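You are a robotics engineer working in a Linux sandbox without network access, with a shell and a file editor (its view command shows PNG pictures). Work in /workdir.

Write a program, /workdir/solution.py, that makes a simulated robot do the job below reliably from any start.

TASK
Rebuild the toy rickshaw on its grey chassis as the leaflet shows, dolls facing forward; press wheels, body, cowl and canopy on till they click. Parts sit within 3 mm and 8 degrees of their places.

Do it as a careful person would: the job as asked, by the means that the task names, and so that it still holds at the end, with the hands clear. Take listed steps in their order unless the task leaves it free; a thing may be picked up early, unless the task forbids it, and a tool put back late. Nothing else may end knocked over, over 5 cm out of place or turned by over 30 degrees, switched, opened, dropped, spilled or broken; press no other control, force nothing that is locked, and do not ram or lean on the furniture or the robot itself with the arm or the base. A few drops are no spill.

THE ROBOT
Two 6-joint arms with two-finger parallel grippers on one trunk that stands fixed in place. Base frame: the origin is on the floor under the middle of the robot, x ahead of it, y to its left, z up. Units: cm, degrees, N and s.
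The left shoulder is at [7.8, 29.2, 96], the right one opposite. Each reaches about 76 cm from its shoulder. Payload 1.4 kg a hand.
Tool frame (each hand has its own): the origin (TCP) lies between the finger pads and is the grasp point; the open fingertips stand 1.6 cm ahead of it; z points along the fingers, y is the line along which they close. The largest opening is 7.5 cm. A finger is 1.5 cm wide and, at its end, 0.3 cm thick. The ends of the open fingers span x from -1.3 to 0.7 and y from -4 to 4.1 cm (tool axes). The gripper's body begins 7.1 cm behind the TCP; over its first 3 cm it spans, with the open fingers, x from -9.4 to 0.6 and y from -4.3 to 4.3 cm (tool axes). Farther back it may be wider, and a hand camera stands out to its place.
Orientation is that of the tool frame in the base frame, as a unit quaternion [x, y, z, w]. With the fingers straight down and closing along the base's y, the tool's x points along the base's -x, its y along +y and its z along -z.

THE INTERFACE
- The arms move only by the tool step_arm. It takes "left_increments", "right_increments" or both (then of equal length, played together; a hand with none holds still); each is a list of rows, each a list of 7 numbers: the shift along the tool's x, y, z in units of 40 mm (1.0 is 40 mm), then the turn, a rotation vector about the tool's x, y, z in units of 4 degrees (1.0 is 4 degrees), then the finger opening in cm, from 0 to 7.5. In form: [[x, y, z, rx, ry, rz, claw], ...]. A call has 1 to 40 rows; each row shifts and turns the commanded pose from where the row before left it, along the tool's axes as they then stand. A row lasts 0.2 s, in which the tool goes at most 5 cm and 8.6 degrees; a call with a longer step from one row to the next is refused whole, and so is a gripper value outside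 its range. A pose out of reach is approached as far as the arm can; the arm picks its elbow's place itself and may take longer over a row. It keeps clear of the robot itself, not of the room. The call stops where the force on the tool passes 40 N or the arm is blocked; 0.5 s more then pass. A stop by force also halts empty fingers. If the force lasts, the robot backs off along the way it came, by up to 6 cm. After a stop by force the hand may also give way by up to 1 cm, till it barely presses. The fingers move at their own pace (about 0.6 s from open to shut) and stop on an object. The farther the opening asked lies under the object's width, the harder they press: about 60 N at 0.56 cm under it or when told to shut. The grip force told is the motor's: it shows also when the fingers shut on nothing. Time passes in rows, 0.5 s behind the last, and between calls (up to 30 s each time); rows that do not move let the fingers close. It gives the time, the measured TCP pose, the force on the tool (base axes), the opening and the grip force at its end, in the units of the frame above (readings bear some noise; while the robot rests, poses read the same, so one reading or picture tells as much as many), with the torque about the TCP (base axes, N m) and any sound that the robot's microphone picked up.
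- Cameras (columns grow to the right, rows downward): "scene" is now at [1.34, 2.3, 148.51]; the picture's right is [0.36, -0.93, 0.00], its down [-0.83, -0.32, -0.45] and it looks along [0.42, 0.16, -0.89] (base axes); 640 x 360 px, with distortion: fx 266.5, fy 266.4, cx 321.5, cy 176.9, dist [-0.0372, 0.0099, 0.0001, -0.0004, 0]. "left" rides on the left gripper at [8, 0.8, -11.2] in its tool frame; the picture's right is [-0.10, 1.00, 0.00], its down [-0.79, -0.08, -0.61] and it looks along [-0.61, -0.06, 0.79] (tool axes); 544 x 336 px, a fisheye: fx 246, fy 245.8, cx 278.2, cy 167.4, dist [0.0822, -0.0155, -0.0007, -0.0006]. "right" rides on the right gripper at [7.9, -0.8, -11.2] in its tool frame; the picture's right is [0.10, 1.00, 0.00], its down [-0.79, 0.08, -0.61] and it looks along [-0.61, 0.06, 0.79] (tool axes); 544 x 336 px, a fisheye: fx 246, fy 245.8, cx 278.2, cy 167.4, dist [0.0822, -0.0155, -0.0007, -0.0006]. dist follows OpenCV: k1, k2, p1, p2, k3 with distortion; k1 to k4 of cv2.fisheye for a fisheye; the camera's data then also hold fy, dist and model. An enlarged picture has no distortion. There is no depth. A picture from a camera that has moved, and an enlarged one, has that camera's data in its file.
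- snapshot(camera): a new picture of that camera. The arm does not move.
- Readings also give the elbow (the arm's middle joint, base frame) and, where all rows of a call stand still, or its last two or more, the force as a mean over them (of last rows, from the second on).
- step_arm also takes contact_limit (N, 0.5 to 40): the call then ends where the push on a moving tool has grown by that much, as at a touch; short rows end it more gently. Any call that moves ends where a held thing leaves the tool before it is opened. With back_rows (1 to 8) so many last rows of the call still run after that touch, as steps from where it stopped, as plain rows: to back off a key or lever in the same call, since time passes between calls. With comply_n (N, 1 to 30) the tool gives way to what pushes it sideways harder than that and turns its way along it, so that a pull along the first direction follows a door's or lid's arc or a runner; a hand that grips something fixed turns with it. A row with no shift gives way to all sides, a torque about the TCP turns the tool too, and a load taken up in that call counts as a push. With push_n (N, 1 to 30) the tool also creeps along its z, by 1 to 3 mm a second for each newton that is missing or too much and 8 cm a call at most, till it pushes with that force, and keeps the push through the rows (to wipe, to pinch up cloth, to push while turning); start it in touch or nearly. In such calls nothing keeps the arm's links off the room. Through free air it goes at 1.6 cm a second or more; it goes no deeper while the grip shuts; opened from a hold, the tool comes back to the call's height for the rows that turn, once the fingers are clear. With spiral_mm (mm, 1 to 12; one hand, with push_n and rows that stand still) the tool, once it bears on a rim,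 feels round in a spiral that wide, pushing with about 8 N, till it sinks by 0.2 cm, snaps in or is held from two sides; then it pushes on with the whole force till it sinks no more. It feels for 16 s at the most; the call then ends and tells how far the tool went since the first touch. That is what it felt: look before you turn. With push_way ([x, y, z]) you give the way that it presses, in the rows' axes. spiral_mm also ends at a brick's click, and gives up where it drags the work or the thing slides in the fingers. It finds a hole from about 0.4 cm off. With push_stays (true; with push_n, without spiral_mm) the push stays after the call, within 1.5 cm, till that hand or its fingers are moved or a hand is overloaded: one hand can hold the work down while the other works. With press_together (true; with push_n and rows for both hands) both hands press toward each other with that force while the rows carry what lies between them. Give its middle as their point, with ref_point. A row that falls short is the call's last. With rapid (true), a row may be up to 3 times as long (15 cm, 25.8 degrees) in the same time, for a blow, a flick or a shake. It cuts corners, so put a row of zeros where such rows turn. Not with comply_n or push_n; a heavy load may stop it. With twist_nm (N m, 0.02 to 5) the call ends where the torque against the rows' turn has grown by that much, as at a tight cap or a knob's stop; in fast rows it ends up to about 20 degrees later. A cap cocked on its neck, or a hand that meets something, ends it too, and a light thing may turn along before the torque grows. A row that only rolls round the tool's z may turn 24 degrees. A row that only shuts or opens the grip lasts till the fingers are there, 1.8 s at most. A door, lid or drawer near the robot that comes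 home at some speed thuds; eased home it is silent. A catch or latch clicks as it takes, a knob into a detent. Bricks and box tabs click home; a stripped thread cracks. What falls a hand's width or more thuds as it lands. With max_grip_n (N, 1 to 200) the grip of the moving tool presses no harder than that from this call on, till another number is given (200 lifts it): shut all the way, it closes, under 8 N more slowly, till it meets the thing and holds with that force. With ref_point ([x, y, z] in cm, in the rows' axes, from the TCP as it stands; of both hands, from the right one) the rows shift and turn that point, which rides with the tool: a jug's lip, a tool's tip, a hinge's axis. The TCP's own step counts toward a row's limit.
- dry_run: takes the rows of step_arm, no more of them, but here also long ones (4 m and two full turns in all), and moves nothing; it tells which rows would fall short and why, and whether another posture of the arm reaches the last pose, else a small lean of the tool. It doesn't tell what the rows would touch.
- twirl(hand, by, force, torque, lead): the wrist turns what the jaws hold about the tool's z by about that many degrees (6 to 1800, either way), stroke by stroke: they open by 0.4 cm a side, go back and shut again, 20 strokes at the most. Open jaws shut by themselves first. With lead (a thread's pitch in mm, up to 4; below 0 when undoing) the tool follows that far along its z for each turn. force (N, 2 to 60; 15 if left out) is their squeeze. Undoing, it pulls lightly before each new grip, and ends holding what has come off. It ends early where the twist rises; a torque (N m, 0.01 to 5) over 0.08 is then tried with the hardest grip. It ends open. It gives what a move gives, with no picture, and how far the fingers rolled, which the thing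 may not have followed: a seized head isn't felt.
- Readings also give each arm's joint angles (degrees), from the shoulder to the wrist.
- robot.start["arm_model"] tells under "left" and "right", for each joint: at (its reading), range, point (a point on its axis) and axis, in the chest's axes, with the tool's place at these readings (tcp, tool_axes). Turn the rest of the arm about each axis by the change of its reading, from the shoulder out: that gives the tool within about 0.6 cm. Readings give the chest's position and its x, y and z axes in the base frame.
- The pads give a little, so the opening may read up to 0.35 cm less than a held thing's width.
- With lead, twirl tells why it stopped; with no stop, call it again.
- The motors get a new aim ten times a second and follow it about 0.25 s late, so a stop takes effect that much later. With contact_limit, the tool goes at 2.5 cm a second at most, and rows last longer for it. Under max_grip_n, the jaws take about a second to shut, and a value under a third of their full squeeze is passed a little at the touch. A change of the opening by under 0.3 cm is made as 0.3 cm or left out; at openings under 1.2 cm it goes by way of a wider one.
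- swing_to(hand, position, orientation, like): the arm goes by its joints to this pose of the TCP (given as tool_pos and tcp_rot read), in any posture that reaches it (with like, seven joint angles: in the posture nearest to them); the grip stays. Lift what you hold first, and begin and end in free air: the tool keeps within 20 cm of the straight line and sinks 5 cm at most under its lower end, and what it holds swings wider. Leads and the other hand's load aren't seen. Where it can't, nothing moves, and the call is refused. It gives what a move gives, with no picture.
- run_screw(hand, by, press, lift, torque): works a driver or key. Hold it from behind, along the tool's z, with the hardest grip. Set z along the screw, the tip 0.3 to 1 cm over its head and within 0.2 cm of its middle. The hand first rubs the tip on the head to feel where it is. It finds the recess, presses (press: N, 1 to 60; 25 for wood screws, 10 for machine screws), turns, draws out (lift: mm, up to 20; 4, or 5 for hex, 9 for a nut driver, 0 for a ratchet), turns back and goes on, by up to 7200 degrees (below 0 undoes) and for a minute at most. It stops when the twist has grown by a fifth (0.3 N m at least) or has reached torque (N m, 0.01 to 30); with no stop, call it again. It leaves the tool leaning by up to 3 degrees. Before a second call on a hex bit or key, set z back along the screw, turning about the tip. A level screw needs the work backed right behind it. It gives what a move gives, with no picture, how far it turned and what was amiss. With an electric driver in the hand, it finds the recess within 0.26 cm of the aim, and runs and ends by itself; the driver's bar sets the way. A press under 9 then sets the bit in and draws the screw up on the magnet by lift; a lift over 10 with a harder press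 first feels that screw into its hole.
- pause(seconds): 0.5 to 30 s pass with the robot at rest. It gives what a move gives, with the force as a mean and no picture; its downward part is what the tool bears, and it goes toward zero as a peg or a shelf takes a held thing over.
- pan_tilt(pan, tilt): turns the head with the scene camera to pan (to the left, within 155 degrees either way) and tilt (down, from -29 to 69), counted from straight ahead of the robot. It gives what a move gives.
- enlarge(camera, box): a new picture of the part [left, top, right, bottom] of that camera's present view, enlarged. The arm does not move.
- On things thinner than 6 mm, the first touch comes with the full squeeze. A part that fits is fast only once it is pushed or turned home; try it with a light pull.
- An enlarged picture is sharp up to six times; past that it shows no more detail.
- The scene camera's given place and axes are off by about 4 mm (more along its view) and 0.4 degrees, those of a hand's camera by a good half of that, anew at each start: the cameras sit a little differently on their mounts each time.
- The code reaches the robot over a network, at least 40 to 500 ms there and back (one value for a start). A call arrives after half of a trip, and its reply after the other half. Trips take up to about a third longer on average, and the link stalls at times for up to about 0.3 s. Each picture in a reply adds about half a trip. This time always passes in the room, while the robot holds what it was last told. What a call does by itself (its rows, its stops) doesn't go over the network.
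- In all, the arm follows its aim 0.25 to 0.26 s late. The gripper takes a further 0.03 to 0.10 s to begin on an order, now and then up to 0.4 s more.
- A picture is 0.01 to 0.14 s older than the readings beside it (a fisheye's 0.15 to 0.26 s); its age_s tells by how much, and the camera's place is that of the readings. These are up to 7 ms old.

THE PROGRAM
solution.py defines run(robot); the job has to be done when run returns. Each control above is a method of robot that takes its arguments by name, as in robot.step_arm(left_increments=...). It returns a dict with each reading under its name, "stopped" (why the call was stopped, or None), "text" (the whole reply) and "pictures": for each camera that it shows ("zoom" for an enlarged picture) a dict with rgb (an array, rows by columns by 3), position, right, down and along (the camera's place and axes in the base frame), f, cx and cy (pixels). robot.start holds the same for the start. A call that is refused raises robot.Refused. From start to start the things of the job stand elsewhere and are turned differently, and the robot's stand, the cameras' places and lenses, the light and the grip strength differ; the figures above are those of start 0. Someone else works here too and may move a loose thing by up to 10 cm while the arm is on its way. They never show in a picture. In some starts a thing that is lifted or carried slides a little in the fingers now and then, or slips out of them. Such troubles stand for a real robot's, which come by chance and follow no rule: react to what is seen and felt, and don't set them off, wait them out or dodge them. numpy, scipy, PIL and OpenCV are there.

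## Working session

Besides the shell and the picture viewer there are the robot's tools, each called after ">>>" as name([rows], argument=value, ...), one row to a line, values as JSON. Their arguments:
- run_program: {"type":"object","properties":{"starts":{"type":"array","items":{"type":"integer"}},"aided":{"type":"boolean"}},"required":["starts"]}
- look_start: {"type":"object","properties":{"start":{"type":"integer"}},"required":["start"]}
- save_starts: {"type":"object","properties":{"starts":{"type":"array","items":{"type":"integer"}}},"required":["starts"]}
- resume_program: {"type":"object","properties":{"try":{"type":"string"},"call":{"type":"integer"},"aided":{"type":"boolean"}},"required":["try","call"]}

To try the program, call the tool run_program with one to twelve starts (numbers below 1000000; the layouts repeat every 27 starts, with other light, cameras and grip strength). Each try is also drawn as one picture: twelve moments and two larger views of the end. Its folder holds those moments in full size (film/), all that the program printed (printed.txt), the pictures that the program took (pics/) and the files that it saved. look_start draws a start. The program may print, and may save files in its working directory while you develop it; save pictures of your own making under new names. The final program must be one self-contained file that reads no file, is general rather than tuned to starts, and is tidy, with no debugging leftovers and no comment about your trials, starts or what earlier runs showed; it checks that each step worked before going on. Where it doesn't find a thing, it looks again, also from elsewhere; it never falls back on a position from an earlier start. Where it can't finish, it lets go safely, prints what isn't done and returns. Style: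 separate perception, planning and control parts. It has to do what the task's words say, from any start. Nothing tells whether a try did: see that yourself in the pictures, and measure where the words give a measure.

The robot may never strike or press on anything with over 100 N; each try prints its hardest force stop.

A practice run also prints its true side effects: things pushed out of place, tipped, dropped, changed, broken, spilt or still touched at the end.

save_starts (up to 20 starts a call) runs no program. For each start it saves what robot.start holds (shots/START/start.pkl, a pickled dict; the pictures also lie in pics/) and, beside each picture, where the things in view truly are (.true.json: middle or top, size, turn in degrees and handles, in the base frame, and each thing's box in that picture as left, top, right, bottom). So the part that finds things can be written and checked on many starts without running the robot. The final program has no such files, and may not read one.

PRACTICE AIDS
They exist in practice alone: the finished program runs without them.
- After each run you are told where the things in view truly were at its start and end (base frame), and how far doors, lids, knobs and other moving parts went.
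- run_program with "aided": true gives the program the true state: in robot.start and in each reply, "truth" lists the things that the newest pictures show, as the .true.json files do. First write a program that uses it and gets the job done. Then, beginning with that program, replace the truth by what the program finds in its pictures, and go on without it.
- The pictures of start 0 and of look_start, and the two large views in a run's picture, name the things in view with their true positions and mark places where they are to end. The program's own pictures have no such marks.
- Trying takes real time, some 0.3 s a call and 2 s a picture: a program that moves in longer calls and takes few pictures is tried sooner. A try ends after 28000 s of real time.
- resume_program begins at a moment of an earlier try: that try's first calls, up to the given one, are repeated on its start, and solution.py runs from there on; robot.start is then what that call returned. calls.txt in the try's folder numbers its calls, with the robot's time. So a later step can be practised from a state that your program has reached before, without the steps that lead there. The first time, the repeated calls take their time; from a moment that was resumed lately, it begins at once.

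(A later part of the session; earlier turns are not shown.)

```bash
cd /workdir; cat src/steps.py
```

```text
from collections import namedtuple
import numpy as np
from geo import *
from rig import *
from plan import *
from eyes import *

UNREAD_GIVE = 0.05  # cm by which two hands that push on each other yield for each newton, unknown to their motors
UNREAD_STRAIN = 0.08  # the share of a wrist's strain that bends it unknown to its motors
MOST_STRAIN = 10.8  # cm that a command may lie beyond the tool
YIELDING = 0.05  # cm by which a pressing hand gives way in one step for each newton from the side
NEAR_VIEWS, FAR_VIEWS = (18, 23, 29, 36, 44), (44, 38, 50, 30)  # cm from a camera to what it sees, the best first
NOSE_DOWN = turn("y", 2.1)  # how a part is held to be let go over its seat, so that its front hardly falls


class Seat(namedtuple("Seat", "carrier local depths clicks lead fall via flank top",
                      defaults=[False, 0, -1, (), None, None])):
    """A part's place on another thing. It goes in along its own -z and may touch at the given depths before home.
    Down to the last of them it is led so far ahead along the carrier's x, to pass clear of what stands behind it.
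    Where a push would shake other parts, it is let go when it has no more than so far to fall.
    Where the fit is too tight to be hit, it is edged in to the last depth by way of some poses,
    or it is let go there, nudged at its flank till it sinks in, and pressed on its top."""

    @property
    def pose(self):
        return self.carrier.pose @ self.local

    def above(self, height, aside=(0, 0), led=True):
        return self.carrier.pose @ shift(self.lead * led) @ self.local @ shift(*aside, height)

    def in_sight(self, thing):
        """The point and the radius of a picture that shows a part on its way in."""
        return apply(self.pose, thing.shape.middle * [1, 1, 0.5] + 0.5 * UP), max(thing.shape.reach + 1.5, 5)

    def offset(self, thing):
        """By how many cm and degrees a thing is off this place."""
        nearest = thing.shape.nearest_alike(self.pose, thing.pose)
        return norm(apply(nearest, thing.shape.middle) - thing.middle), angle_between(nearest, thing.pose)

    def spin(self, thing):
        """By how many degrees a thing is turned about this place's axis."""
        return wrap(heading((inv(self.pose) @ thing.pose)[:3, 0]), 360 / thing.shape.alike)

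    def bears(self, thing):
        """Whether a thing stands in this place, however it is turned about its axis."""
        upright = angle_to(self.pose[:3, 2], thing.pose[:3, 2]) < 5.5
        return thing.found and thing.parent is self.carrier and self.offset(thing)[0] < 0.24 and upright

    def holds(self, thing, degrees):
        return self.bears(thing) and self.offset(thing)[1] < degrees


class Worker:
    """What the hands can do with a thing."""

    def __init__(self, rig, eyes):
        self.rig, self.eyes = rig, eyes

    def go(self, hand, goal, still=0, together=False):
        """Moves a hand through the room. Unless they work together, the other one makes way if it has to."""
        width, room, mate = max(hand.width, hand.claw), Room(hand), self.rig.other(hand)
        arrived = arm_spheres(hand, goal, hand.solve(goal)[0], width, room.load)
        to_load = 9 if mate.load is None else mate.load.shape.gap(mate.load.pose, arrived, 9)
        hindered = min(gap_between(arrived, room.mate), to_load) < self.rig.berth - 0.5
        for berth in (self.rig.berth, 9):
            route = Room(hand).route(goal, width, berth) if together or not hindered else None
            if route is None and not together:
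                self.make_way(mate, arrived)
                route = Room(hand).route(goal, width, berth)
            route = route or Room(hand).route(goal, width, 3)
            if route is None:
                self.get_free(hand)
                route = Room(hand).route(goal, width, 1.5, 0.6)
            if route is None:
                raise Trouble(f"the {hand.side} hand has no free way")
            if not hand.move(*route, cm=3 if hand.load else 4, still=still):
                return
        self.rig.disturbed = True
        raise Trouble(f"the {hand.side} hand was stopped on its way")

    def get_free(self, hand):
        """Eases a hand out of a tight place."""
        way = Room(hand).way_out(hand.width)
        if way:
            hand.move(*way, cm=1)

    def make_way(self, hand, spheres):
        self.get_free(hand)
        outward = np.sign(hand.chain.base[1]) * hand.chain.signs[0]
        room = Room(hand)
        goals = [hand.chain.pose(room.raised(hand.joints + [outward * swing, 0, 0, 0, 0, 0], height))
                 for swing in (15, 30, 45) for height in (1, 6, 14)]
        for goal in [*(goals if hand.load else []), self.parking(hand), *goals]:
            own = arm_spheres(hand, goal, hand.solve(goal)[0], hand.width, room.load)
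            if gap_between(own, spheres) > self.rig.berth and room.gaps(goal, hand.width, room.load) > 1.5:
                route = room.route(goal, hand.width) or room.route(goal, hand.width, 3)
                if route:
                    hand.move(*route)
                    return

    def parking(self, hand):
        x, y, _ = hand.chain.base
        return shift(x + 20, y + 5 * np.sign(y), self.rig.level + 24) @ turn("y", 180)

    def view(self, hand, point, wish, distances=NEAR_VIEWS, keep_off=None):
        """Brings a hand's camera to where it sees a point, clear also of some spheres; tells whether it could."""
        room, later = Room(hand), Room(hand)
        if keep_off is not None:
            later.mate = np.vstack([later.mate, keep_off])
        for berth in (self.rig.berth, 3.5):
            for goal, _ in zip(viewpoints(hand, point, wish, distances, later, berth), range(4)):
                route = room.route(goal, max(hand.width, hand.claw), berth)
                if route and not hand.move(*route, still=3):
                    return True
        return False

    def watch(self, hand, tools, point, points, screens):
        """Has the other hand look at a point from across the sight of one that is to work there at some poses,
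        and so that screens hide few of some points."""
        own = unit((point - apply(tools[0], hand.camera.local[:3, 3])) * [1, 1, 0])
        working = np.vstack(arm_spheres(hand, tools, hand.solve(tools)[0], hand.width + SPARE, hand.load_spheres()))

        def wish(sights):
            return 5 * ((sights @ own) ** 2 + sights[:, 2] ** 2) + 6 * hidden(points, sights, screens)

        self.view(self.rig.other(hand), point, wish, keep_off=working)

    def rise(self, hand, height=11):
        """Lifts a hand that is down among the things."""
        room = Room(hand)
        lack = height - room.heights(hand.tool.pose, hand.width)
        if lack > 1:
            route = room.route(hand.chain.pose(room.raised(hand.joints, lack)), hand.width, 1.5)
            hand.move(*(route or [hand.tool.pose]))

    def back_off(self, hand, distance=3.5):
        hand.move(hand.tool.pose @ shift(z=-distance), cm=1.5, still=3)

    def hover(self, thing, step):
        """The grasp, drawn back till the fingers are well clear of the thing."""
        backs = step.grasp @ pose(np.outer(-np.arange(3, 8.0), UP))
        clear = thing.shape.gap(np.eye(4), hand_spheres(backs, step.hand.claw)) > 1.2
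        return backs[np.argmax(clear) if clear.any() else -1]

    def neighbours(self, thing, within):
        return [other for other in self.rig.things if other.found and other is not thing and not other.holder
                and other.shape.reach < 10 and norm(other.middle - thing.middle) < within]

    def take(self, thing, step):
        hand = step.hand
        thing.failures.append((hand, step.grasp))
        hand.claw = min(7.5, step.width + 2.4)
        self.go(hand, thing.pose @ self.hover(thing, step), still=3)
        radius = max(thing.shape.reach + 1.5, 5)
        seen = self.eyes.measure(hand, [thing, *self.neighbours(thing, radius + 1)], radius=radius)[0]
        if seen is False:
            thing.failures.pop()
            thing.found = False
            raise Trouble(f"the {thing.name} is not where it was")
        goal = thing.pose @ step.grasp
        blocked = Room(hand, thing.members).gaps(goal, step.width + TIGHT, table=False) < -0.1
        if blocked or not seen or hand.solve(goal)[1] < 1:
            return
        self.close_in(thing, step)
        thing.attach(hand.tool)
        thing.loosen(spread((0.08, 0.12, 0.05), 2, step.grasp))
        self.know_pinch(thing, step)
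        thing.failures.pop()
        hand.move(shift(z=2.5) @ hand.tool.pose, cm=1.2, still=3)
        self.check_hold(thing)

    def close_in(self, thing, step):
        """From hovering to a grip that has the width of the pinch."""
        hand = step.hand
        hand.claw = opening = Room(hand, thing.members, alone=True).opening(thing.pose @ step.grasp, step.width)
        hand.move(thing.pose @ step.grasp @ shift(z=-2), cm=2, still=3, contact_limit=10)
        self.eyes.measure(hand, [thing])
        goal = thing.pose @ step.grasp
        hand.creep(goal, 0.1, 5)
        if hand.miss(goal) < 0.35:
            hand.grip(0)
            hand.gripped = hand.width
            if abs(hand.width + PAD_GIVE - step.width) < 0.22:
                return
            hand.grip(opening)
        self.back_off(hand, 4.5)
        thing.loosen(spread(0.4, 6, pose(thing.shape.middle)))
        thing.found = bool(thing.holder) or len(thing.failures) % 2 == 1
        raise Trouble(f"the {thing.name} was not gripped as planned")

    def know_pinch(self, thing, step):
        """The pads have centred the thing between them and turned it square."""
        now = inv(thing.local)
        miss = pose_twist(inv(step.grasp) @ now)
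        square = step.grasp @ twist_pose(miss * [1, 0, 1, 0, 1, 0])
        if thing.shape.round:
            axial = pose(square[:3, 3], frame_along(UP, square[:3, 1]))
            self.rig.belief.tell(step.hand.tool, thing, inv(square) @ axial, (1, 0.04, 1), (1, 20, 20), axial)
        else:
            self.rig.belief.tell(step.hand.tool, thing, np.eye(4), (1, 0.04, 1), (1, 20, 1.5), square)

    def check_hold(self, thing):
        """Measures a thing in the hand; if it can't be made out there, it is put down to be sought anew."""
        picture = thing.holder.picture(thing.middle, thing.shape.reach + 1.5)
        seen = self.eyes.take_in(picture, thing.holder, thing)
        if seen is None:
            thing.loosen(thing.play(0.3, 6))
        elif not seen and not self.eyes.find_swung(picture, thing):
            self.let_down(thing)
            raise Trouble(f"the {thing.name} was not held as it should be")

    def let_down(self, thing):
        """Lowers a thing over a free spot till it touches, however it is held, and lets go of it."""
        hand, heights = thing.holder, np.arange(2 * thing.shape.reach + 1, 0.2, -0.4)
        spot = dropping_spot(hand, thing)
        if spot is None:
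            raise Trouble(f"there is no room for the {thing.name}")
        self.go(hand, shift(z=heights[0]) @ spot, still=3)
        for height in heights[1:]:
            if not hand.creep(shift(z=height) @ spot, 0.25, 2):
                break
        thing.attach(self.rig.table)
        thing.found = False
        hand.grip(hand.width + 1.5)
        self.back_off(hand, 6)

    def put(self, thing, step):
        hand = step.hand
        self.go(hand, shift(z=2.5) @ step.place @ inv(thing.local), still=3)
        self.may_have_slid(thing)
        self.check_hold(thing)
        goal = step.place @ inv(thing.local)
        if not hand.creep(shift(z=0.4) @ goal, 0.2, 2) and hand.miss(goal) > 0.65:
            hand.move(shift(z=4) @ hand.tool.pose, cm=1.5)
            self.rig.disturbed = True
            raise Trouble(f"something lies where the {thing.name} was to be put")
        free = hand.force
        for _ in range(6):
            aim = hand.aim
            self.rig.drive({hand: hand.steps_to_aim(shift(z=-0.15) @ aim)})
            if (hand.force - free)[2] > 2:
                break
        self.release(thing, self.rig.table, aim)
        thing.loosen(spread((0.1, 0.1, 0.05), 2, thing.upright_frame()))
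        if self.eyes.measure(hand, [thing])[0] is False:
            thing.found = False
            raise Trouble(f"the {thing.name} is not where it was put")

    def may_have_slid(self, thing):
        thing.loosen(thing.play(0.06, 1.5))

    def release(self, thing, onto, aim):
        hand = thing.holder
        self.rig.drive({hand: hand.steps_to_aim(aim)})
        thing.attach(onto)
        hand.grip(Room(hand, thing.members, alone=True).opening(hand.tool.pose, hand.width + PAD_GIVE))
        self.back_off(hand)

    def hand_over(self, thing, step):
        giver, taker = thing.holder, step.hand
        self.go(giver, step.place @ inv(thing.local), still=1)
        self.may_have_slid(thing)
        self.check_hold(thing)
        taker.claw = min(7.5, step.width + 2.0)
        thing.failures.append((taker, step.grasp))
        self.go(taker, thing.pose @ self.hover(thing, step), still=3, together=True)
        for hand in (taker, giver):
            self.eyes.measure(hand, [thing, self.rig.other(hand).tool], radius=thing.shape.reach + 3)
        self.close_in(thing, step)
        thing.failures.pop()
        thing.attach(taker.tool)
        giver.grip(giver.width + 0.8)
        self.back_off(giver, 4.5)
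        thing.loosen(spread(0.1, 2.5, step.grasp))
        self.check_hold(thing)

    def bring(self, thing, purpose):
        """Gets a thing into a hand, held as a purpose needs it."""
        for _ in range(10):
            if not thing.found:
                raise Trouble(f"the {thing.name} is not found")
            hands = [hand for hand in self.rig.hands if hand.load in (None, thing)]
            step = Ways(self.rig, thing, purpose, hands).next_step()
            if step is None:
                break
            if step.kind == "keep":
                return step.hand
            {"take": self.take, "put": self.put, "pass": self.hand_over}[step.kind](thing, step)
        return None

    def lay(self, thing, choices):
        """Puts a thing down at the best of some places; tells whether there was a way.
        Each choice holds places at which the thing lies alike, and their costs."""
        places = np.concatenate([places for places, _ in choices])

        def costs(hand, grasps):
            return np.vstack([visit_costs(hand, thing.shape, grasps, some) + extra[:, None] for some, extra in choices])

        hand = self.bring(thing, lambda hand, grasps: costs(hand, grasps).min(0))
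        if hand:
            held = present_grasp(thing)
            widths = held.width.repeat(len(places))
            left = Room(hand, alone=True).crowding(costs(hand, held)[:, 0], places @ held.pose, widths)
            if np.isfinite(left.min()):
                self.put(thing, Step("put", hand, held.pose[0], held.width[0], places[left.argmin()]))
                return True
        return False

    def set_aside(self, thing):
        """Puts a thing down on a free spot away from where it is, in whichever steady way it can, and best upright."""
        choices = []
        for rest, steadiness in thing.shape.rests:
            places, costs = free_places(self.rig, thing, rest @ inv(thing.free_spin())) if steadiness >= 8 else ([], [])
            if len(places):
                near = norm(apply(places, thing.shape.middle) - thing.middle) < 12
                choices.append((places, costs + 6 * near + penalty(steadiness, 18, 8) + 3 * (rest[2, 2] < 0.9)))
        if not (choices and self.lay(thing, choices)):
            raise Trouble(f"the {thing.name} can't be put aside")

    def hindrance(self, thing, purpose):
        """A thing in a hand, or a loose one nearby, without which there would be a way."""
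        for hand in self.rig.hands:
            if hand.load not in (None, thing):
                return hand.load
        for other in sorted(self.neighbours(thing, 16), key=lambda other: norm(other.middle - thing.middle)):
            if other.parent is self.rig.table and other.members == [other] and other.shape.pinches:
                other.found = False
                step = Ways(self.rig, thing, purpose, self.rig.hands).next_step()
                other.found = True
                if step:
                    return other
        return None

    def fetch(self, thing, purpose):
        """Like `bring`, but what hinders is first put aside if there is no other way."""
        for _ in range(3):
            hand = self.bring(thing, purpose)
            hindrance = None if hand else self.hindrance(thing, purpose)
            if hindrance is None:
                break
            self.set_aside(hindrance)
        if hand is None:
            thing.found = bool(thing.holder)
            raise Trouble(f"no grasp of the {thing.name} will do")
        return hand

    def look_at_seat(self, hand, thing, seat):
        """Measures a part at its seat with both cameras; tells whether one of them saw it, and the vehicle is there."""
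        things = [*self.carriers(seat), thing]
        seen = [self.eyes.measure(who, things, *seat.in_sight(thing)) for who in (hand, self.rig.other(hand))]
        return any(each[-1] for each in seen) and not all(each[0] is False for each in seen)

    @staticmethod
    def carriers(seat):
        carrier = seat.carrier
        return [carrier.parent, carrier] if isinstance(carrier.parent, Thing) else [carrier]

    def line_up(self, thing, seat, aim):
        """From hovering over its seat, brings a thing to just short of its last touch, guided by both cameras.
        Tells whether it came there freely."""
        hand = thing.holder

        def look():
            if not self.look_at_seat(hand, thing, seat):
                hand.move(seat.above(seat.depths[0] + 2.5) @ inv(thing.local), cm=1.5, still=3)
                thing.loosen(thing.play(0.6, 15))
                raise Trouble(f"the {thing.name} is not seen at its place")

        self.may_have_slid(thing)
        look()
        for depth in seat.depths:
            edgewise = len(seat.via) and depth == seat.depths[-1]
            near = seat.above(depth + 0.35, aim) @ inv(thing.local)
            if not (self.edge_in(thing, seat) if edgewise else hand.creep(near, 0.2, 2)):
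                return False
            for _ in range(3):
                look()
                goal = seat.above(depth + 0.15, aim, depth > seat.depths[-1]) @ inv(thing.local)
                aside = norm(((goal - hand.tool.pose)[:3, 3] @ seat.pose[:3, :3])[:2])
                if not hand.creep(goal, 0.055):
                    return False
                if aside < 0.15:
                    break
        return True

    def edge_in(self, thing, seat):
        """Lets one side of a part in first and leans it on the vehicle, which gives way, till the other follows."""
        hand, free = thing.holder, thing.holder.force
        stopped = hand.move(*(seat.pose @ seat.via @ inv(thing.local)), cm=0.12, degrees=1.5, still=2, contact_limit=14)
        self.jostled(seat, 0.25)
        return not stopped and (hand.force - free)[2] < 4.5

    def jostled(self, seat, cm):
        """The vehicle may have been pushed by so much at a seat."""
        base = self.carriers(seat)[0]
        base.loosen(spread((cm, cm, 0.03), (0.3, 0.3, 0.6 + 5 * cm), inv(base.pose) @ seat.pose))

    def push_home(self, hand, grasp, seat, aim, misses):
        """Pushes along the seat's axis in small steps and eases off again; tells whether the part went home.
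        The hand steers against the give of its arm, unless the other one holds the carrier: then that one does.
        Where the part bears on the rim is added to `misses`."""
        holder, rig, depth = seat.carrier.holder, self.rig, seat.depths[-1]
        axis, free, clicks, across = seat.pose[:3, 2], hand.force, rig.clicks, np.zeros(3)
        slack = {who: inv(who.tool.read) @ who.aim for who in (hand, holder) if who}
        anchor, home, push, strain, touches = holder and holder.tool.pose, False, 0, np.zeros(6), []
        height = (inv(seat.pose) @ hand.tool.pose @ inv(grasp))[2, 3]
        for _ in range(40):
            astray = pose_twist(inv(hand.tool.pose) @ seat.above(height, aim, led=False) @ grasp)
            steering = 1.2 if across.any() else 0.65 * (not holder or push < 2 and height > depth - 0.2)
            advance = (0.3 if push > 8 else 0.2) / (1 + across @ across / 12)
            onward = pose(YIELDING * across - advance * axis) @ hand.aim @ twist_pose(steering * astray)
            moves = {hand: hand.steps_to_aim(onward)}
            if holder:
                lag = pose_twist(inv(holder.tool.pose) @ anchor) + UNREAD_STRAIN * strain
                moves[holder] = holder.steps_to_aim(holder.aim @ twist_pose(lag * (2 if push > 2.5 else 1)), 3)
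            stopped = rig.drive(moves)
            push, (*aside, height) = (hand.force - free) @ axis, (inv(seat.pose) @ hand.tool.pose @ inv(grasp))[:3, 3]
            across = (hand.force - free - push * axis) * (seat.clicks and not holder and push > 3)
            if holder:
                height += UNREAD_GIVE * push
                strain = pose_twist(inv(holder.tool.read @ slack[holder]) @ holder.aim)
            if push > 1.5 and height > depth - 0.25:
                touches.append(aside)
            deep = height < max(0.3, 0.5 * depth)
            bottomed = height < seat.fall or deep and push > (3 if height < 0.08 else 9)
            home = rig.clicks > clicks if seat.clicks else bottomed
            most = 33 if deep else 12 if height < depth - 0.25 else 6.5
            if home or stopped or norm(strain[:3]) > MOST_STRAIN or push > most:
                break
        self.ease_off(slack, lambda: (hand.force - free) @ axis < 0)
        misses += touches[:1]
        return home

    def ease_off(self, slack, is_eased):
        """Takes the commanded poses of some hands back, by stages, to the slack that they have without a load."""
        ends = {hand: hand.tool.read @ rest for hand, rest in slack.items()}
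        for stages in range(int(max(norm((hand.aim - end)[:3, 3]) for hand, end in ends.items()) / 2.5) + 1, 0, -1):
            self.rig.drive({hand: hand.steps_to_aim(blend(hand.aim, end, 1 / stages)) for hand, end in ends.items()})
            if is_eased():
                break

    def withdraw(self, thing, seat):
        entered = (inv(seat.pose) @ thing.pose)[2, 3] < seat.depths[-1] + 0.1
        way = [seat.above(seat.depths[-1] + 0.6, led=False), seat.above(seat.depths[0] + 0.9)]
        thing.holder.move(*(way[0 if entered else 1:] @ inv(thing.local)), cm=1, still=3)
        thing.loosen(thing.play(0.05, 4))
        self.jostled(seat, 0.1)

    def insert(self, thing, seat):
        """Brings a held thing into its seat and lets go of it."""
        hand, rig, misses = thing.holder, self.rig, []
        self.go(hand, seat.above(seat.depths[0] + 1.6) @ inv(thing.local), still=3, together=True)
        clicks, pops, cramps = rig.clicks, rig.pops, rig.cramps

        def has_clicked():
            """Only against the other hand can the part itself be pulled off again."""
            return rig.clicks - clicks > (rig.pops - pops) * bool(seat.carrier.holder)

        for _ in range(8):
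            aim = likeliest_aim(misses)
            home = self.line_up(thing, seat, aim) and self.push_home(hand, inv(thing.local), seat, aim, misses)
            if has_clicked() if seat.clicks else home:
                self.release(thing, seat.carrier, hand.aim)
                self.jostled(seat, 0.08)
                if seat.clicks and not has_clicked():
                    thing.attach(rig.table)
                    thing.found = False
                    raise Trouble(f"the {thing.name} came off again")
                return
            self.withdraw(thing, seat)
            if hand.solve(seat.above(0) @ inv(thing.local))[1] < 1:
                raise Trouble(f"the place of the {thing.name} has moved out of reach")
            if rig.cramps > cramps and not seat.carrier.holder:
                raise Trouble("the arms are too near each other")
        thing.failures.append((hand, inv(thing.local)))
        raise Trouble(f"the {thing.name} does not go home")

    def drop_in(self, thing, seat):
        """Lets a part go on the rim of its seat and nudges it with the open fingers till it sinks in."""
        hand, feet = thing.holder, thing.shape.corners[thing.shape.corners[:, 2] < 0.01]
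        self.go(hand, seat.above(seat.depths[0] + 1.6) @ inv(thing.local), still=3, together=True)
        if not self.line_up(thing, seat._replace(local=seat.local @ NOSE_DOWN), (0.4 * seat.lead, 0)):
            self.withdraw(thing, seat)
            raise Trouble(f"the {thing.name} meets something on its way down")
        flanking, width = pose(seat.flank, inv(thing.local)[:3, :3]) @ shift(z=-1), hand.width
        thing.attach(seat.carrier)
        hand.grip(width + 1.3)
        for nudge in (0.1, 0.15, 0.2, 0.25, None):
            thing.loosen(spread(0.2, (4, 3, 1)))
            self.jostled(seat, 0.03)
            thing.found = self.look_at_seat(hand, thing, seat)
            off = inv(seat.pose) @ thing.pose
            sunk, roll = apply(off, feet)[:, 2].max() < 0.41, np.degrees(off[2, 1])
            if sunk or abs(roll) < 1.3 or not (thing.found and nudge):
                break
            level = seat.pose @ shift(y=apply(off, seat.flank)[1])
            hand.move(level @ flanking, cm=0.7, still=1)
            hand.move(level @ shift(y=np.sign(roll) * ((hand.width - width) / 2 + nudge)) @ flanking, cm=0.1, still=1)
            hand.move(level @ flanking, cm=0.3, still=2)
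        hand.move(shift(z=4) @ hand.tool.pose, cm=1.2, still=3)
        if not (thing.found and sunk and norm(off[:2, 3]) < 0.27):
            raise Trouble(f"the {thing.name} does not sink into its place")

    def press_on(self, hand, thing, seat):
        """Presses a part that lies in its seat home with the fingertips."""
        tips = pose(axes=(inv(seat.pose) @ hand.tool.pose)[:3, :3]) @ shift(*-FINGERTIP)
        top = Seat(seat.carrier, seat.local @ pose(seat.top), (1.0,), True)
        hand.grip(3)
        hand.move(top.above(1.6) @ tips, cm=1.5, still=3)
        home = hand.creep(top.above(0.7) @ tips, 0.15) and self.push_home(hand, tips, top, (0, 0), [])
        hand.move(top.above(3) @ tips, cm=0.7, still=3)
        self.jostled(seat, 0.3)
        if not home:
            thing.loosen(spread(0.1, 1))
            raise Trouble(f"the {thing.name} does not click")

    def straighten(self, thing, seat, ends, measure):
        """Turns a thing that stands askew in its seat, by pushing on one of its ends with the shut fingertips.
        `measure` finds it anew and tells whether it was seen. Tells whether a hand could get at it."""
        spin = seat.spin(thing)
        ways = -np.radians(spin) * np.cross(UP, ends) @ thing.pose[:3, :3].T
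        options = [(*poke(hand, thing, end, way), hand, way) for hand in self.rig.hands if hand.load is None
                   for end, way in zip(apply(thing.pose, ends), ways)]
        cost, tool, hand, way = min(options, key=lambda option: option[0])
        if not np.isfinite(cost):
            return False
        start, hand.claw, pushed = inv(seat.pose) @ tool, 0, 0
        self.go(hand, tool @ shift(z=-4), still=1)
        screens = [(other.shape, other.pose) for other in seat.carrier.members if other is not thing]
        self.watch(hand, np.array([tool, tool @ shift(z=-4)]), thing.middle, thing.surface,
                   [*screens, (hand.tool.shape, tool)])
        self.look_at_seat(hand, thing, seat)
        free = (hand.creep(seat.pose @ start @ shift(z=-1.5), 0.2) and self.look_at_seat(hand, thing, seat)
                and hand.creep(seat.pose @ start, 0.1))
        while free and pushed < 1 + 0.7 / norm(way) and measure() and seat.spin(thing) * np.sign(spin) > 2.5:
            pushed += 0.75 * seat.spin(thing) / spin
            hand.move(pose(pushed * way) @ seat.pose @ start, cm=0.1, still=2)
        hand.move(seat.pose @ start, cm=0.3, still=1)
        self.back_off(hand, 4)
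        return True
```

```bash
cd /workdir; cat src/plan.py
```

```text
import functools
from collections import namedtuple
import numpy as np
from scipy.spatial import cKDTree
from scipy.spatial.distance import cdist
from geo import *
from parts import *


def _hand_spheres():
    """Spheres (x, y, z, radius) in the tool frame that stand for the shut hand, and how each moves as it opens."""
    sections, rows = np.array(FINGER_SECTIONS)[::-1], []
    for z in (1.48, 1.25, 0.95, 0.6, 0.2, -0.25, -0.8, -1.4, -2.1, -2.9, -3.8, -4.8, -5.9):
        xf, a, b, xb, c, d = (np.interp(z, sections[:, 0], column) for column in sections.T[1:])
        for s in np.linspace(0, 1, 4 if z > 0.9 else 6):
            inner, outer = a + s * (c - a), b + s * (d - b)
            radius = (outer - inner) / 2
            x = xf - 0.7 * radius + s * (xb - xf + 1.4 * radius)
            rows += [(x, side * (inner + radius), z, radius - 0.03 * min(z, 0), side / 2) for side in (-1, 1)]
    rows += [(x, y, -7.9, 1.9, 0) for x in np.linspace(-8.2, -0.5, 4) for y in np.linspace(-4.2, 4.2, 5)]
    rows += [(x, 0, -12.2, 1.5, 0) for x in (0, 2, 4, 6)]
    rows = np.array([*rows, (8.75, 0, -12.2, 3.0, 0), (-4.4, 0, -12.5, 4.0, 0), (-4.4, 0, -17, 5.0, 0)])
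    return rows[:, :4], np.outer(rows[:, 4], (0, 1, 0, 0))


HAND, OPENING = _hand_spheres()
SIGHT_LINE = np.linspace((1.2, 0, -0.4, 0.25), (6.4, 0, -8.7, 0.25), 10)  # from the fingertips to the hand's camera
FINGERTIP = np.array([0.25, 0, 1.52])


def moved(t, spheres):
    points = apply(t, spheres[..., :3])
    return np.concatenate([points, np.broadcast_to(spheres[..., 3:], (*points.shape[:-1], 1))], -1)


def hand_spheres(tools, width):
    return moved(tools, HAND + np.multiply.outer(width, OPENING))


def arm_spheres(hand, tools, joints, width, load=None):
    """Spheres in the room for an arm with its hand and the spheres that ride in it."""
    axes = hand.chain.forward(joints)[1]
    links = np.stack([axes[..., a, :] + s * (axes[..., a + 1, :] - axes[..., a, :])
                      for a in (1, 2) for s in (0.25, 0.5, 0.75, 1)], -2)
    links = np.concatenate([links, np.full_like(links[..., :1], 5.5)], -1)
    return np.concatenate([hand_spheres(tools, width), links, *([] if load is None else [moved(tools, load)])], -2)


def lowest(spheres):
    return (spheres[..., 2] - spheres[..., 3]).min(-1)


def gap_between(spheres, others):
    """The gap between each of some sets of spheres and one other set."""
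    flat = spheres.reshape(-1, 4)
    gaps = np.full(len(flat), 9.0)
    low, high = others[:, :3].min(0) - 13, others[:, :3].max(0) + 13
    near = np.all((flat[:, :3] > low) & (flat[:, :3] < high), 1)
    gaps[near] = (cdist(flat[near, :3], others[:, :3]) - others[:, 3]).min(1) - flat[near, 3]
    return gaps.reshape(spheres.shape[:-1]).min(-1)


def in_batches(function, tools, widths):
    widths = np.broadcast_to(widths, len(tools))
    return np.concatenate([[], *(function(tools[i:i + 100], widths[i:i + 100]) for i in range(0, len(tools), 100))])


def penalty(room, ample, least):
    """The cost of having so much room: none if it is ample, endless under the least."""
    return np.where(room < least, np.inf, 4 * np.clip((ample - room) / (ample - least), 0, 1) ** 2)


def reach_cost(hand, tools, *others):
    """How awkward it is for a hand to reach tool poses, and with each the poses that go with it."""
    return penalty(np.min([hand.solve(t)[1] for t in (tools, *others)], 0), 20, 3)


class Room:
    """What a hand has to keep clear of, as things stand now; with `alone`, the other arm is thought away."""

    def __init__(self, hand, ignore=(), alone=False):
        rig, mate = hand.rig, hand.rig.other(hand)
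        self.hand, self.level = hand, rig.level
        self.placed = [(thing.shape, thing.pose) for thing in rig.things if thing.found and thing not in ignore
                       and thing.holder is not hand and not (alone and thing.holder)]
        self.placed += [(BASE_PLATE, np.eye(4)), (MAST, np.eye(4)), *rig.fences]
        self.mate = None if alone else arm_spheres(mate, mate.tool.pose, mate.joints, mate.width)
        self.load = hand.load_spheres()

    def gaps(self, tools, width, load=None, table=True):
        """The least clearance of the arm at each pose, up to 2 cm."""
        return self.clearances(tools, width, load, table).min(0)

    def clearances(self, tools, width, load=None, table=True):
        """How far the arm is at each pose from the things, and from the other arm."""
        spheres = arm_spheres(self.hand, tools, self.hand.solve(tools)[0], width, load)
        flat = spheres[..., :3].reshape(-1, 3)
        low, high = flat.min(0), flat.max(0)
        gaps = [shape.gap(t, spheres) for shape, t in self.placed
                if norm(apply(t, shape.middle) - np.clip(apply(t, shape.middle), low, high)) < shape.reach + 7]
        gaps.append(np.minimum(lowest(spheres) - self.level + (0 if table else 0.7), 2))
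        return np.array([np.min(gaps, 0), gaps[-1] + 9 if self.mate is None else gap_between(spheres, self.mate)])

    def crowding(self, costs, tools, widths):
        """Adds to the finite costs of grasping at tool poses what the nearness of things costs."""
        costs, open_ = costs.copy(), np.flatnonzero(np.isfinite(costs))
        gaps = functools.partial(self.gaps, table=False)
        tight = in_batches(gaps, tools[open_], widths[open_] + TIGHT)
        spare, roomy = tight.copy(), (tight > 0.02) & (tight < 1)
        spare[roomy] = np.minimum(tight[roomy], in_batches(gaps, tools[open_[roomy]], widths[open_[roomy]] + SPARE))
        nearness = np.minimum(penalty(spare, 0.7, 0.02), 3 + penalty(tight, 0.7, -0.03))
        costs[open_] += nearness + 3 * self.is_blind(tools[open_])
        return costs

    def is_blind(self, tools):
        """At which poses something stands between the camera and the fingertips."""
        return np.any([shape.gap(t, moved(tools, SIGHT_LINE), 0.1) < 0 for shape, t in self.placed], 0)

    def opening(self, tool, width):
        """How wide the fingers may open about something of this width."""
        return min(7.5, width + np.clip(SPARE + 2 * self.gaps(tool, width + SPARE, table=False) - 0.4, TIGHT, SPARE))

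    def route(self, goal, width, berth=None, margin=1.5):
        """Poses that lead to `goal` by a margin clear of everything, and by a berth of the other arm; or None."""
        hand, berth = self.hand, berth or self.hand.rig.berth
        start, (end, leeway) = hand.joints, hand.solve(goal)
        if leeway < 0:
            return None
        ends = hand.chain.pose(np.array([start, end]))
        tight, low = self.clearances(ends, width, self.load), self.heights(ends, width)
        for vias in self._detours(start, end):
            corners = [start, *vias, end]
            legs = [np.linspace(a, b, 2 + int(np.abs(b - a) @ [1, 1, 0.8, 0.5, 0.4, 0.3] / 3))[1:]
                    for a, b in zip(corners, corners[1:])]
            poses = hand.chain.pose(np.vstack(legs))
            away = cdist(poses[:, :3, 3], ends[:, :3, 3]) + angle_between(poses[:, None], ends) / 20
            needs = np.minimum([[margin], [berth]], np.min(tight[:, None] - 0.1 + 0.2 * away, 2))
            cruising = np.minimum(5, np.min(low - 2 + 0.5 * cdist(poses[:, :2, 3], ends[:, :2, 3]), 1))
            clear = (np.all(self.clearances(poses[::step], width, self.load) >= needs[:, ::step]) for step in (6, 1))
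            if np.all(self.heights(poses, width) > cruising) and all(clear):
                return [*poses[:-1], goal]
        return None

    def way_out(self, width):
        """Poses that lead by small steps to where there is more room; none if there is enough here."""
        steps, way = np.stack(np.meshgrid(*[(0, -0.7, 0.7)] * 3), -1).reshape(-1, 3), [self.hand.tool.pose]
        for _ in range(10):
            tools = pose(steps) @ way[-1]
            room = [1, 0.5] @ np.minimum(self.clearances(tools, width, self.load), [[1.6], [4]])
            best = np.argmax(room - 0.02 * norm(steps) - 9 * (self.hand.solve(tools)[1] < 1))
            if best == 0:
                break
            way.append(tools[best])
        return way[1:]

    def heights(self, tools, width):
        """How far the hand and its load are over the table."""
        spheres = [hand_spheres(tools, width), *([] if self.load is None else [moved(tools, self.load)])]
        return lowest(np.concatenate(spheres, -2)) - self.level

    def raised(self, joints, height):
        """Joint angles with the tool higher up, and nearer to the shoulder where it has to be."""
        t = self.hand.chain.pose(joints)
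        inward = unit((self.hand.chain.base - t[:3, 3]) * [1, 1, 0])
        found, leeway = self.hand.solve(pose(np.outer([0, 2, 5, 9, 14], inward) + height * UP) @ t)
        return found[np.argmax(leeway > 1)] if leeway.max() > 1 else joints

    def drawn_back(self, joints, distance):
        found, leeway = self.hand.solve(self.hand.chain.pose(joints) @ shift(z=-distance))
        return found if leeway > 1 else joints

    def _detours(self, start, end):
        yield []
        for way in (3, 7, 14):
            for aside in (self.raised, self.drawn_back):
                first, last = aside(start, way), aside(end, way)
                yield from ([first], [last], [first, last])
        random = np.random.default_rng(0)
        for _ in range(80):
            first, last = (random.choice([self.raised, self.drawn_back])(q, random.uniform(2, 14))
                           for q in (start, end))
            middle = first + (last - first) * random.uniform(0, 1, 6) + random.normal(0, 1, 6) * [15, 0, 0, 0, 10, 20]
            middle = self.raised(middle + [0, -random.uniform(0, 30), 0, 0, 0, 0], random.uniform(0, 8))
            if self.hand.chain.leeway(middle) > 2:
                yield [first, middle, last]


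Grasps = namedtuple("Grasps", "pose width cost")  # tool poses in a thing's frame, with what belongs to each
SPARE, TIGHT = 1.0, 0.45  # by how much the fingers open wider than what they take, with room and without
PAD_GIVE = 0.09  # by how much the opening reads less than what is gripped
PAD_POINTS = [  # x and z of the points of the pads that may hold a thing, and what that costs
    (0.25, 1.34, 5.0), (0.27, 1.22, 2.0), (-0.1, 1.22, 2.5), (0, 1.05, 1.0), (-0.12, 0.62, 0.3), (-0.25, 0.17, 0.0)]


@functools.lru_cache(maxsize=32)
def grasps_of(shape):
    """Every way to close the fingers on a shape's pinches without touching it elsewhere."""
    poses, widths, costs = [], [], []
    for middle, axis, width, cost in shape.pinches:
        for sign in (1, -1):
            closing = sign * direction(axis)
            first = pose(middle, frame_along(-UP if abs(closing[2]) < 0.5 else (1, 0, 0), closing))
            for x, z, shallowness in PAD_POINTS:
                poses += list(first @ turn("y", np.arange(0, 360, 9)) @ shift(-x, 0, -z))
                widths += [width] * 40
                costs += [cost + shallowness] * 40
    poses, widths, costs = np.array(poses), np.array(widths), np.array(costs)
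    free = in_batches(lambda tools, width: shape.gap(np.eye(4), hand_spheres(tools, width + 0.4)), poses, widths) > 0.05
    return Grasps(poses[free], widths[free], costs[free])


def present_grasp(thing):
    """The grasp in which a thing is held. It can be kept, but not be taken anew."""
    return Grasps(inv(thing.local)[None], np.array([thing.holder.width + PAD_GIVE]), np.array([np.inf]))


def lean(tools):
    """By how many degrees tools point away from straight down."""
    return angle_to(tools[..., :3, 2], -UP)


def visit_costs(hand, shape, grasps, places):
    """For each place and grasp, how awkward it is to have the hand there. At all places the shape lies alike."""
    support = apply(places[0], shape.corners)[:, 2].min()
    least = np.where(np.isfinite(grasps.cost), 0.04, -0.15)
    clear = np.flatnonzero(lowest(hand_spheres(places[0] @ grasps.pose, grasps.width + SPARE)) > support + least)
    costs = np.full((len(places), len(grasps.pose)), np.inf)
    for row, place in zip(costs, places):
        tools = place @ grasps.pose[clear]
        row[clear] = reach_cost(hand, tools, tools @ shift(z=-3), shift(z=2.5) @ tools) + (lean(tools) / 40) ** 2
    return costs


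Step = namedtuple("Step", "kind hand grasp width place")


class Ways:
    """Finds the cheapest chain of takes, puts and handovers that ends in a grasp fit for a purpose.
    `purpose(hand, grasps)` gives each grasp's cost for it. A state is a hand together with a grasp."""

    PUT, PASS = 6.0, 16.0

    def __init__(self, rig, thing, purpose, hands):
        self.rig, self.thing, self.hands = rig, thing, hands
        self.spin, self.holder = thing.free_spin(), thing.holder
        self.grasps = grasps_of(thing.shape)._replace(pose=self.spin @ grasps_of(thing.shape).pose)
        if self.holder:
            self.grasps = Grasps(*map(np.concatenate, zip(self.grasps, present_grasp(thing))))
        self.count = len(self.grasps.pose)
        self.grip_costs = np.concatenate([self.grasps.cost + thing.misses(hand, self.grasps.pose) for hand in hands])
        self.end_costs = np.concatenate([purpose(hand, self.grasps) for hand in hands])
        self.rooms = [Room(hand, thing.members, alone=True) for hand in hands]
        self.places, self.place_costs = np.zeros((0, 4, 4)), np.zeros(0)
        self.visits = np.zeros((0, len(self.grip_costs)))
        self.handy, self.passes, self.checked = [], None, set()
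        if self.holder:
            self.start = np.full(len(self.grip_costs), np.inf)
            self.start[(hands.index(self.holder) + 1) * self.count - 1] = 0
        else:
            self.start = self._crowded(thing.pose, self._visits(thing.pose[None])[0]) + self.grip_costs

    def next_step(self):
        """What to do now; None if there is no way."""
        stages = (None, self.PUT + 3), (self._add_places, self.PASS + 12), (self._add_passes, np.inf)
        for widen, good_enough in stages:
            if widen:
                widen()
            cost, states, vias = self._cheapest()
            while cost < good_enough and not self._confirm(states, vias):
                cost, states, vias = self._cheapest()
            if cost < good_enough:
                if not self.holder or not vias:
                    return self._step("keep" if self.holder else "take", states[0])
                if vias[0] >= 0:
                    return self._step("put", states[0], self.places[vias[0]])
                return self._step("pass", states[1], self._meeting(*states[:2]))
        return None

    def _step(self, kind, state, place=None):
        hand, grasp = divmod(state, self.count)
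        return Step(kind, self.hands[hand], self.grasps.pose[grasp], self.grasps.width[grasp], place)

    def _visits(self, places):
        return np.hstack([visit_costs(hand, self.thing.shape, self.grasps, places) for hand in self.hands])

    def _crowded(self, place, costs):
        return np.concatenate([room.crowding(part, place @ self.grasps.pose, self.grasps.width)
< truncated 76 characters >pe(len(self.hands), -1))])

    def _add_places(self):
        for rest, steadiness in self.thing.shape.rests:
            places, costs = free_places(self.rig, self.thing, rest @ inv(self.spin)) if steadiness >= 8 else ([], [])
            if len(places):
                self.places, self.visits = np.r_[self.places, places], np.r_[self.visits, self._visits(places)]
                self.place_costs = np.r_[self.place_costs, costs + self.PUT + penalty(steadiness, 18, 8) / 2]

    def _add_passes(self):
        if len(self.hands) == 2:
            firm = np.flatnonzero(self.grasps.cost < 3.5)
            self.handy = np.union1d(np.random.default_rng(0).permutation(firm)[:500], [self.count - 1])
            along = self.grasps.pose[self.handy, :3, 2]
            self.passes = np.where(along @ along.T < 0.3, self.PASS, np.inf)

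    def _cheapest(self):
        """The cost, the states, and between them the places (-1 for a handover) of the best way, as far as known."""
        costs, trail, best, everyone = self.start, [], (np.inf, [], []), np.arange(len(self.start))
        for _ in range(4):
            states, vias = [int(np.argmin(costs + self.end_costs))], []
            if (costs + self.end_costs)[states[0]] < best[0]:
                cost = (costs + self.end_costs)[states[0]]
                for before, via in trail[::-1]:
                    states, vias = [int(before[states[0]]), *states], [int(via[states[0]]), *vias]
                best = cost, states, vias
            if not len(self.places) or costs.min() + self.PUT >= best[0]:
                break
            putting = self.visits + costs
            taking = self.visits + (putting.min(1) + self.place_costs)[:, None]
            via = taking.argmin(0)
            before, reached = putting.argmin(1)[via], taking[via, everyone]
            for giver in range(2 if len(self.handy) else 0):
                givers, takers = self.handy + giver * self.count, self.handy + (1 - giver) * self.count
                passing = self.passes + costs[givers, None]
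                better = passing.min(0) < reached[takers]
                takers = takers[better]
                reached[takers], via[takers] = passing.min(0)[better], -1
                before[takers] = givers[passing.argmin(0)[better]]
            costs = reached + self.grip_costs
            trail.append((before, via))
        return best

    def _confirm(self, states, vias):
        """Looks closer at the first leg that was only thought to be free; tells whether all of them were known."""
        for giver, taker, via in zip(states, states[1:], vias):
            if via >= 0:
                if via not in self.checked:
                    self.checked.add(via)
                    self.visits[via] = self._crowded(self.places[via], self.visits[via])
                    return False
                continue
            pair = np.searchsorted(self.handy, [giver % self.count, taker % self.count])
            for grasp in pair:
                if (grasp,) not in self.checked:
                    self.checked.add((grasp,))
                    open_ = np.flatnonzero(np.isfinite(self.passes[grasp]))
                    poses, widths, _ = (column[self.handy] for column in self.grasps)
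                    mates = hand_spheres(poses[open_], widths[open_] + 0.5)
                    gaps = gripper(round(widths[grasp] + 0.4, 1)).gap(poses[grasp], mates)
                    self.passes[grasp, open_] = self.passes[open_, grasp] = self.PASS + 2 * penalty(gaps, 0.9, 0.15)
                    return False
            if self._meeting(giver, taker) is None:
                self.passes[tuple(pair)] = np.inf
                return False
        return True

    def _meeting(self, *states):
        middle = pose(self.thing.shape.middle)
        sides = [(step.hand, inv(middle) @ step.grasp, step.width + SPARE)
                 for step in (self._step(None, s) for s in states)]
        found = meeting(self.rig, *sides, 180, self.thing.shape.reach)
        return None if found is None else found[1] @ inv(middle)


def meeting(rig, first, second, slant, reach):
    """A place over the table where two hands can work on one thing, and its cost. Each side is a hand, its tool's
    pose in the frame that is sought, and its opening. That frame's z slants by so many degrees at most."""
    random, count = np.random.default_rng(0), 12000
    turns = turn("z", random.uniform(0, 360, count))
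    turns = turns @ turn("x", np.degrees(np.arccos(random.uniform(np.cos(np.radians(slant)), 1, count))))
    turns = turns @ turn("z", random.uniform(0, 360, count))
    offsets = random.uniform((-4, -10, 3), (12, 10, 24), (count, 3))
    frames = pose(rig.site[:3, 3] + offsets) @ turns
    costs = offsets[:, 2] / 4 + norm(offsets[:, :2]) / 8 + 2 * (angle_to(frames[:, :3, 2], UP) / slant) ** 2
    for hand, tool, _ in (first, second):
        frames, costs = frames[np.isfinite(costs)], costs[np.isfinite(costs)]
        costs = costs + 2 * penalty(np.min([hand.solve(frames @ tool @ shift(z=z))[1] for z in (0, -4)], 0), 25, 7)
    order = np.argsort(costs)[:min(120, np.isfinite(costs).sum())]
    ball = np.array([[0, 0, 0, reach]])
    for batch in (order[start:start + 15] for start in range(0, len(order), 15)):
        gaps = [Room(hand, alone=True).gaps(frames[batch] @ tool, width, moved(inv(tool), ball))
                for hand, tool, width in (first, second)]
        for index in batch[np.min(gaps, 0) > 1.8]:
            arms = [arm_spheres(hand, frames[index] @ tool, hand.solve(frames[index] @ tool)[0], width)
                    for hand, tool, width in (first, second)]
            if min(gap_between(a[a[:, 3] > 1.4], b) for a, b in (arms, arms[::-1])) > 0.8:
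                return costs[index], frames[index]
    return None


SIGHTS = np.array([turn("z", azimuth) @ turn("y", 90 + dip) for dip in (12, 24, 36, 50, 65, 85)
                   for azimuth in range(0, 360, 15 if dip < 60 else 40)])


def viewpoints(hand, point, wish, distances, room, berth):
    """Free poses of the tool from which its camera sees a point past the fingers, the best first.
    `wish(directions)` tells what each direction of sight costs; the later distances cost more."""
    sights, axes = SIGHTS[:, :3, 2], (SIGHTS @ (turn("z", np.arange(0, 360, 24)) @ turn("y", 21))[:, None])[..., :3, :3]
    tools = pose(point - np.multiply.outer(distances, sights)[:, None] - axes @ hand.camera.local[:3, 3], axes)
    joints, leeway = hand.solve(tools)
    costs = wish(sights) + penalty(leeway, 15, 3) + np.abs(joints - hand.joints) @ [1, 1, 0.7, 0.5, 0.5, 0.3] / 80
    costs += penalty(tools[..., 0, 3] - hand.chain.base[0], 20, 10)
    costs, tools = (costs + 1.2 * np.arange(len(distances))[:, None, None]).ravel(), tools.reshape(-1, 4, 4)
    order = np.argsort(costs)[:min(4000, np.isfinite(costs).sum())]
    for batch in (order[start:start + 40] for start in range(0, len(order), 40)):
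        yield from tools[batch[np.all(room.clearances(tools[batch], hand.width, room.load).T > (1.7, berth), 1)]]


def poke(hand, thing, point, way):
    """The cost and the best pose for the shut fingers to stand before a point of a thing and push it by a way."""
    along, room, random = unit(way), Room(hand, [thing], alone=True), np.random.default_rng(0)
    axes = (turn("z", random.uniform(0, 360, 9000)) @ turn("y", random.uniform(100, 175, 9000))
            @ turn("z", random.uniform(0, 360, 9000)))
    axes = axes[np.abs(axes[:, :3, 2] @ along - 0.2) < 0.6]
    tips = point + 0.3 * unit(np.cross(along, np.cross(axes[:, :3, 2], along))) - 0.5 * along
    tools = pose(tips) @ axes @ shift(*-FINGERTIP)
    costs = reach_cost(hand, tools, tools @ shift(z=-4)) + 2 * (axes[:, :3, 2] @ along) ** 2
    tools, costs = tools[np.isfinite(costs)], costs[np.isfinite(costs)]
    for _ in range(4):
        gaps = in_batches(lambda some, width: thing.shape.gap(thing.pose, hand_spheres(some, width)), tools, 0.0)
        tools = pose(np.outer(np.minimum(gaps - 0.2, 0), along)) @ tools
    costs[gaps < 0.15] = np.inf
    for stage in (tools, pose(way + 0.2 * along) @ tools, tools @ shift(z=-2), tools @ shift(z=-4)):
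        open_ = np.flatnonzero(np.isfinite(costs))
        gaps = in_batches(room.gaps, stage[open_], 0.0)
        costs[open_] += penalty(gaps, 0.8, 0.12) + 0.75 * room.is_blind(tools[open_])
    return min(zip(costs, tools), key=lambda option: option[0], default=(np.inf, None))


def hidden(points, sights, placed):
    """For each direction of sight, the share of some points that shapes at their poses would hide."""
    lines = points[:, None] - np.multiply.outer(np.arange(1.0, 14, 0.7), sights).transpose(1, 0, 2)[:, None]
    lines = np.concatenate([lines, np.full_like(lines[..., :1], 0.2)], -1)
    return np.mean(np.min([np.ones(lines.shape[:2]), *(shape.gap(t, lines, 0.1) for shape, t in placed)], 0) < 0, 1)


def likeliest_aim(misses):
    """By how much a seat most likely lies beside where it is seen, given the places at which a part has missed it."""
    spots = np.stack(np.meshgrid(*[np.linspace(-0.4, 0.4, 33)] * 2), -1).reshape(-1, 2)
    hits = np.exp(-(cdist(spots, np.vstack([spots, *misses])) / 0.13) ** 2)
    odds = np.exp(-0.5 * (norm(spots) / 0.15) ** 2) * np.prod(1 - 0.85 * hits[:, len(spots):], 1)
    return spots[np.argmax(odds @ hits[:, :len(spots)])]


GROUND = np.stack(np.meshgrid(np.arange(14.0, 100), np.arange(-65.0, 95), indexing="ij"), -1)


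def on_ground(chart, points):
    """Looks points up in a chart that has a value for each point of the ground."""
    cells = np.clip(np.rint(points[..., :2] - GROUND[0, 0]).astype(int), 0, np.array(chart.shape) - 1)
    return chart[cells[..., 0], cells[..., 1]]


def free_room(rig, ignore):
    """Charts of how far the table's edge or the nearest thing is, and of where a tray is."""
    points = np.dstack([GROUND, np.full(rig.ground.shape, rig.level)])
    room, on_tray = rig.ground, np.zeros(rig.ground.shape, bool)
    for thing in rig.things:
        if thing.found and not thing.holder and thing not in ignore:
            if thing.shape.reach < 15:
                gaps = cKDTree(apply(thing.pose, thing.shape.skin[:, :3])[:, :2]).query(GROUND)[0] - 0.5
            else:
                middle, high = thing.shape.middle, thing.shape.high
                beyond = (np.abs(apply(inv(thing.pose), points) - middle) - (high - middle))[..., :2]
                gaps = norm(np.maximum(beyond, 0))
                if thing.shape is TRAY:
                    on_tray |= gaps == 0
                    gaps = np.maximum(gaps, -beyond.max(-1) - 0.8)
            room = np.minimum(room, gaps)
    return room, on_tray


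def distances_out(rig, points):
    """How far points lie from each arm's base, along the table."""
    return np.array([norm((points - hand.chain.base)[..., :2]) for hand in rig.hands])


def free_frames(rig, thing, size, trays):
    """Level frames on the table or a tray, by spot and heading, and the room about a footprint of this half size."""
    room, on_tray = free_room(rig, thing.members)
    spots = GROUND[(room > size.min() + 1) & (trays | ~on_tray)]
    spots = np.column_stack([spots, rig.level + TRAY_FLOOR * on_ground(on_tray, spots)])
    spots = spots[distances_out(rig, spots).min(0) < 56]
    frames = pose(spots)[:, None] @ turn("z", np.arange(0, 360, 20))
    footprint = np.stack(np.meshgrid(*(np.linspace(-s, s, int(s / 1.3) + 2) for s in size), 0), -1).reshape(-1, 3)
    return frames, on_ground(room, apply(frames, footprint)).min(-1)


def free_places(rig, thing, rest):
    """Where a thing can be laid in a rest, and the costs: for each heading, a place for both hands and one for each."""
    frames, room = free_frames(rig, thing, np.abs(apply(rest, thing.shape.corners)[:, :2]).max(0), True)
    stretch = np.maximum(np.abs(distances_out(rig, frames[..., :3, 3]) - 40) - 4, 0) / 3
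    costs = penalty(room, 5, 1.2) + norm((frames - rig.site)[..., :3, 3]) / 30
    best = np.zeros(costs.shape, bool)
    for each in (*stretch, stretch.max(0)) if len(frames) else ():
        best[(costs + each).argmin(0), np.arange(costs.shape[1])] = True
    best &= np.isfinite(costs)
    return frames[best] @ rest, costs[best]


def dropping_spot(hand, thing):
    """The handiest pose of the tool that has the fingertips on the table, with room for a thing all round; or None."""
    frames, room = free_frames(hand.rig, thing, np.full(2, thing.shape.reach), False)
    tools = (frames @ turn("y", 180) @ shift(*-FINGERTIP)).reshape(-1, 4, 4)
    costs = (penalty(room.ravel(), 8, -2) + reach_cost(hand, tools, shift(z=2 * thing.shape.reach) @ tools)
             + apart(tools, hand.tool.pose) / 20)
    return tools[costs.argmin()] if np.isfinite(costs).any() else None


def sites(rig, chassis):
    """Level poses on the bare table for the middle of the vehicle, some for each heading, and their costs.
    It is best for each arm to have one of its sides."""
    frames, room = free_frames(rig, chassis, np.array([8.2, 3.7]), False)
    distances = distances_out(rig, frames[..., :3, 3])
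    costs = 2 * penalty(room, 7, 1.5) + (np.maximum(distances - 46, 0) + np.maximum(34 - distances, 0)).sum(0) / 2
    best = np.isfinite(costs) & (np.argsort(np.argsort(costs, 0), 0) < 8)
    return frames[best], costs[best] + 12 * frames[best][:, 1, 0] ** 2


def lying_odds(rig, lost, ground, placed):
    """How likely it is for each point of the ground that one of some lost things lies there."""
    odds = (0.05 if 0 < len(lost) < 3 else 0.6) * (rig.ground > -2) * (distances_out(rig, ground).min(0) < 58)
    for thing in lost:
        if thing.parent is not None:
            odds += 2 * np.exp(-0.5 * (norm(ground - thing.middle * [1, 1, 0] - rig.level * UP) / 9) ** 2)
    balls = np.dstack([ground, np.zeros(odds.shape)])[:, :, None]
    for shape, t in placed:
        odds += (shape is TRAY) * np.all(np.abs(apply(inv(t), ground)[..., :2]) < TRAY.high[:2] + 5, -1)
    for shape, t in placed:
        odds *= shape.gap(t, balls) > 0
    return odds


def bounds(rig, points, brinks):
    """From points that are known to be over the table, and its front edge if that was seen: a chart of how far inside
    its edge each point of the ground is at least, and fences before what may stand beside and behind."""
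    frame = max(brinks, key=lambda brink: -apply(inv(brink), points.mean(0))[0], default=np.eye(4))
    low, high = (function(apply(inv(frame), points)[:, :2], 0) for function in (np.min, np.max))
    low[0] = min(low[0], 2.5) if brinks else low[0]
    ground = (GROUND - frame[:2, 3]) @ frame[:2, :2]
    left, right, back = max(points[:, 1].max() + 9, 58), min(points[:, 1].min() - 9, -58), points[:, 0].max() + 12
    fences = [shift(y=left) @ turn("z", 90), shift(y=right) @ turn("z", -90), shift(back, 0, -68)]
    return np.minimum(ground - low, high - ground).min(-1) + 1.5, [(WALL, rig.table.pose @ fence) for fence in fences]
```

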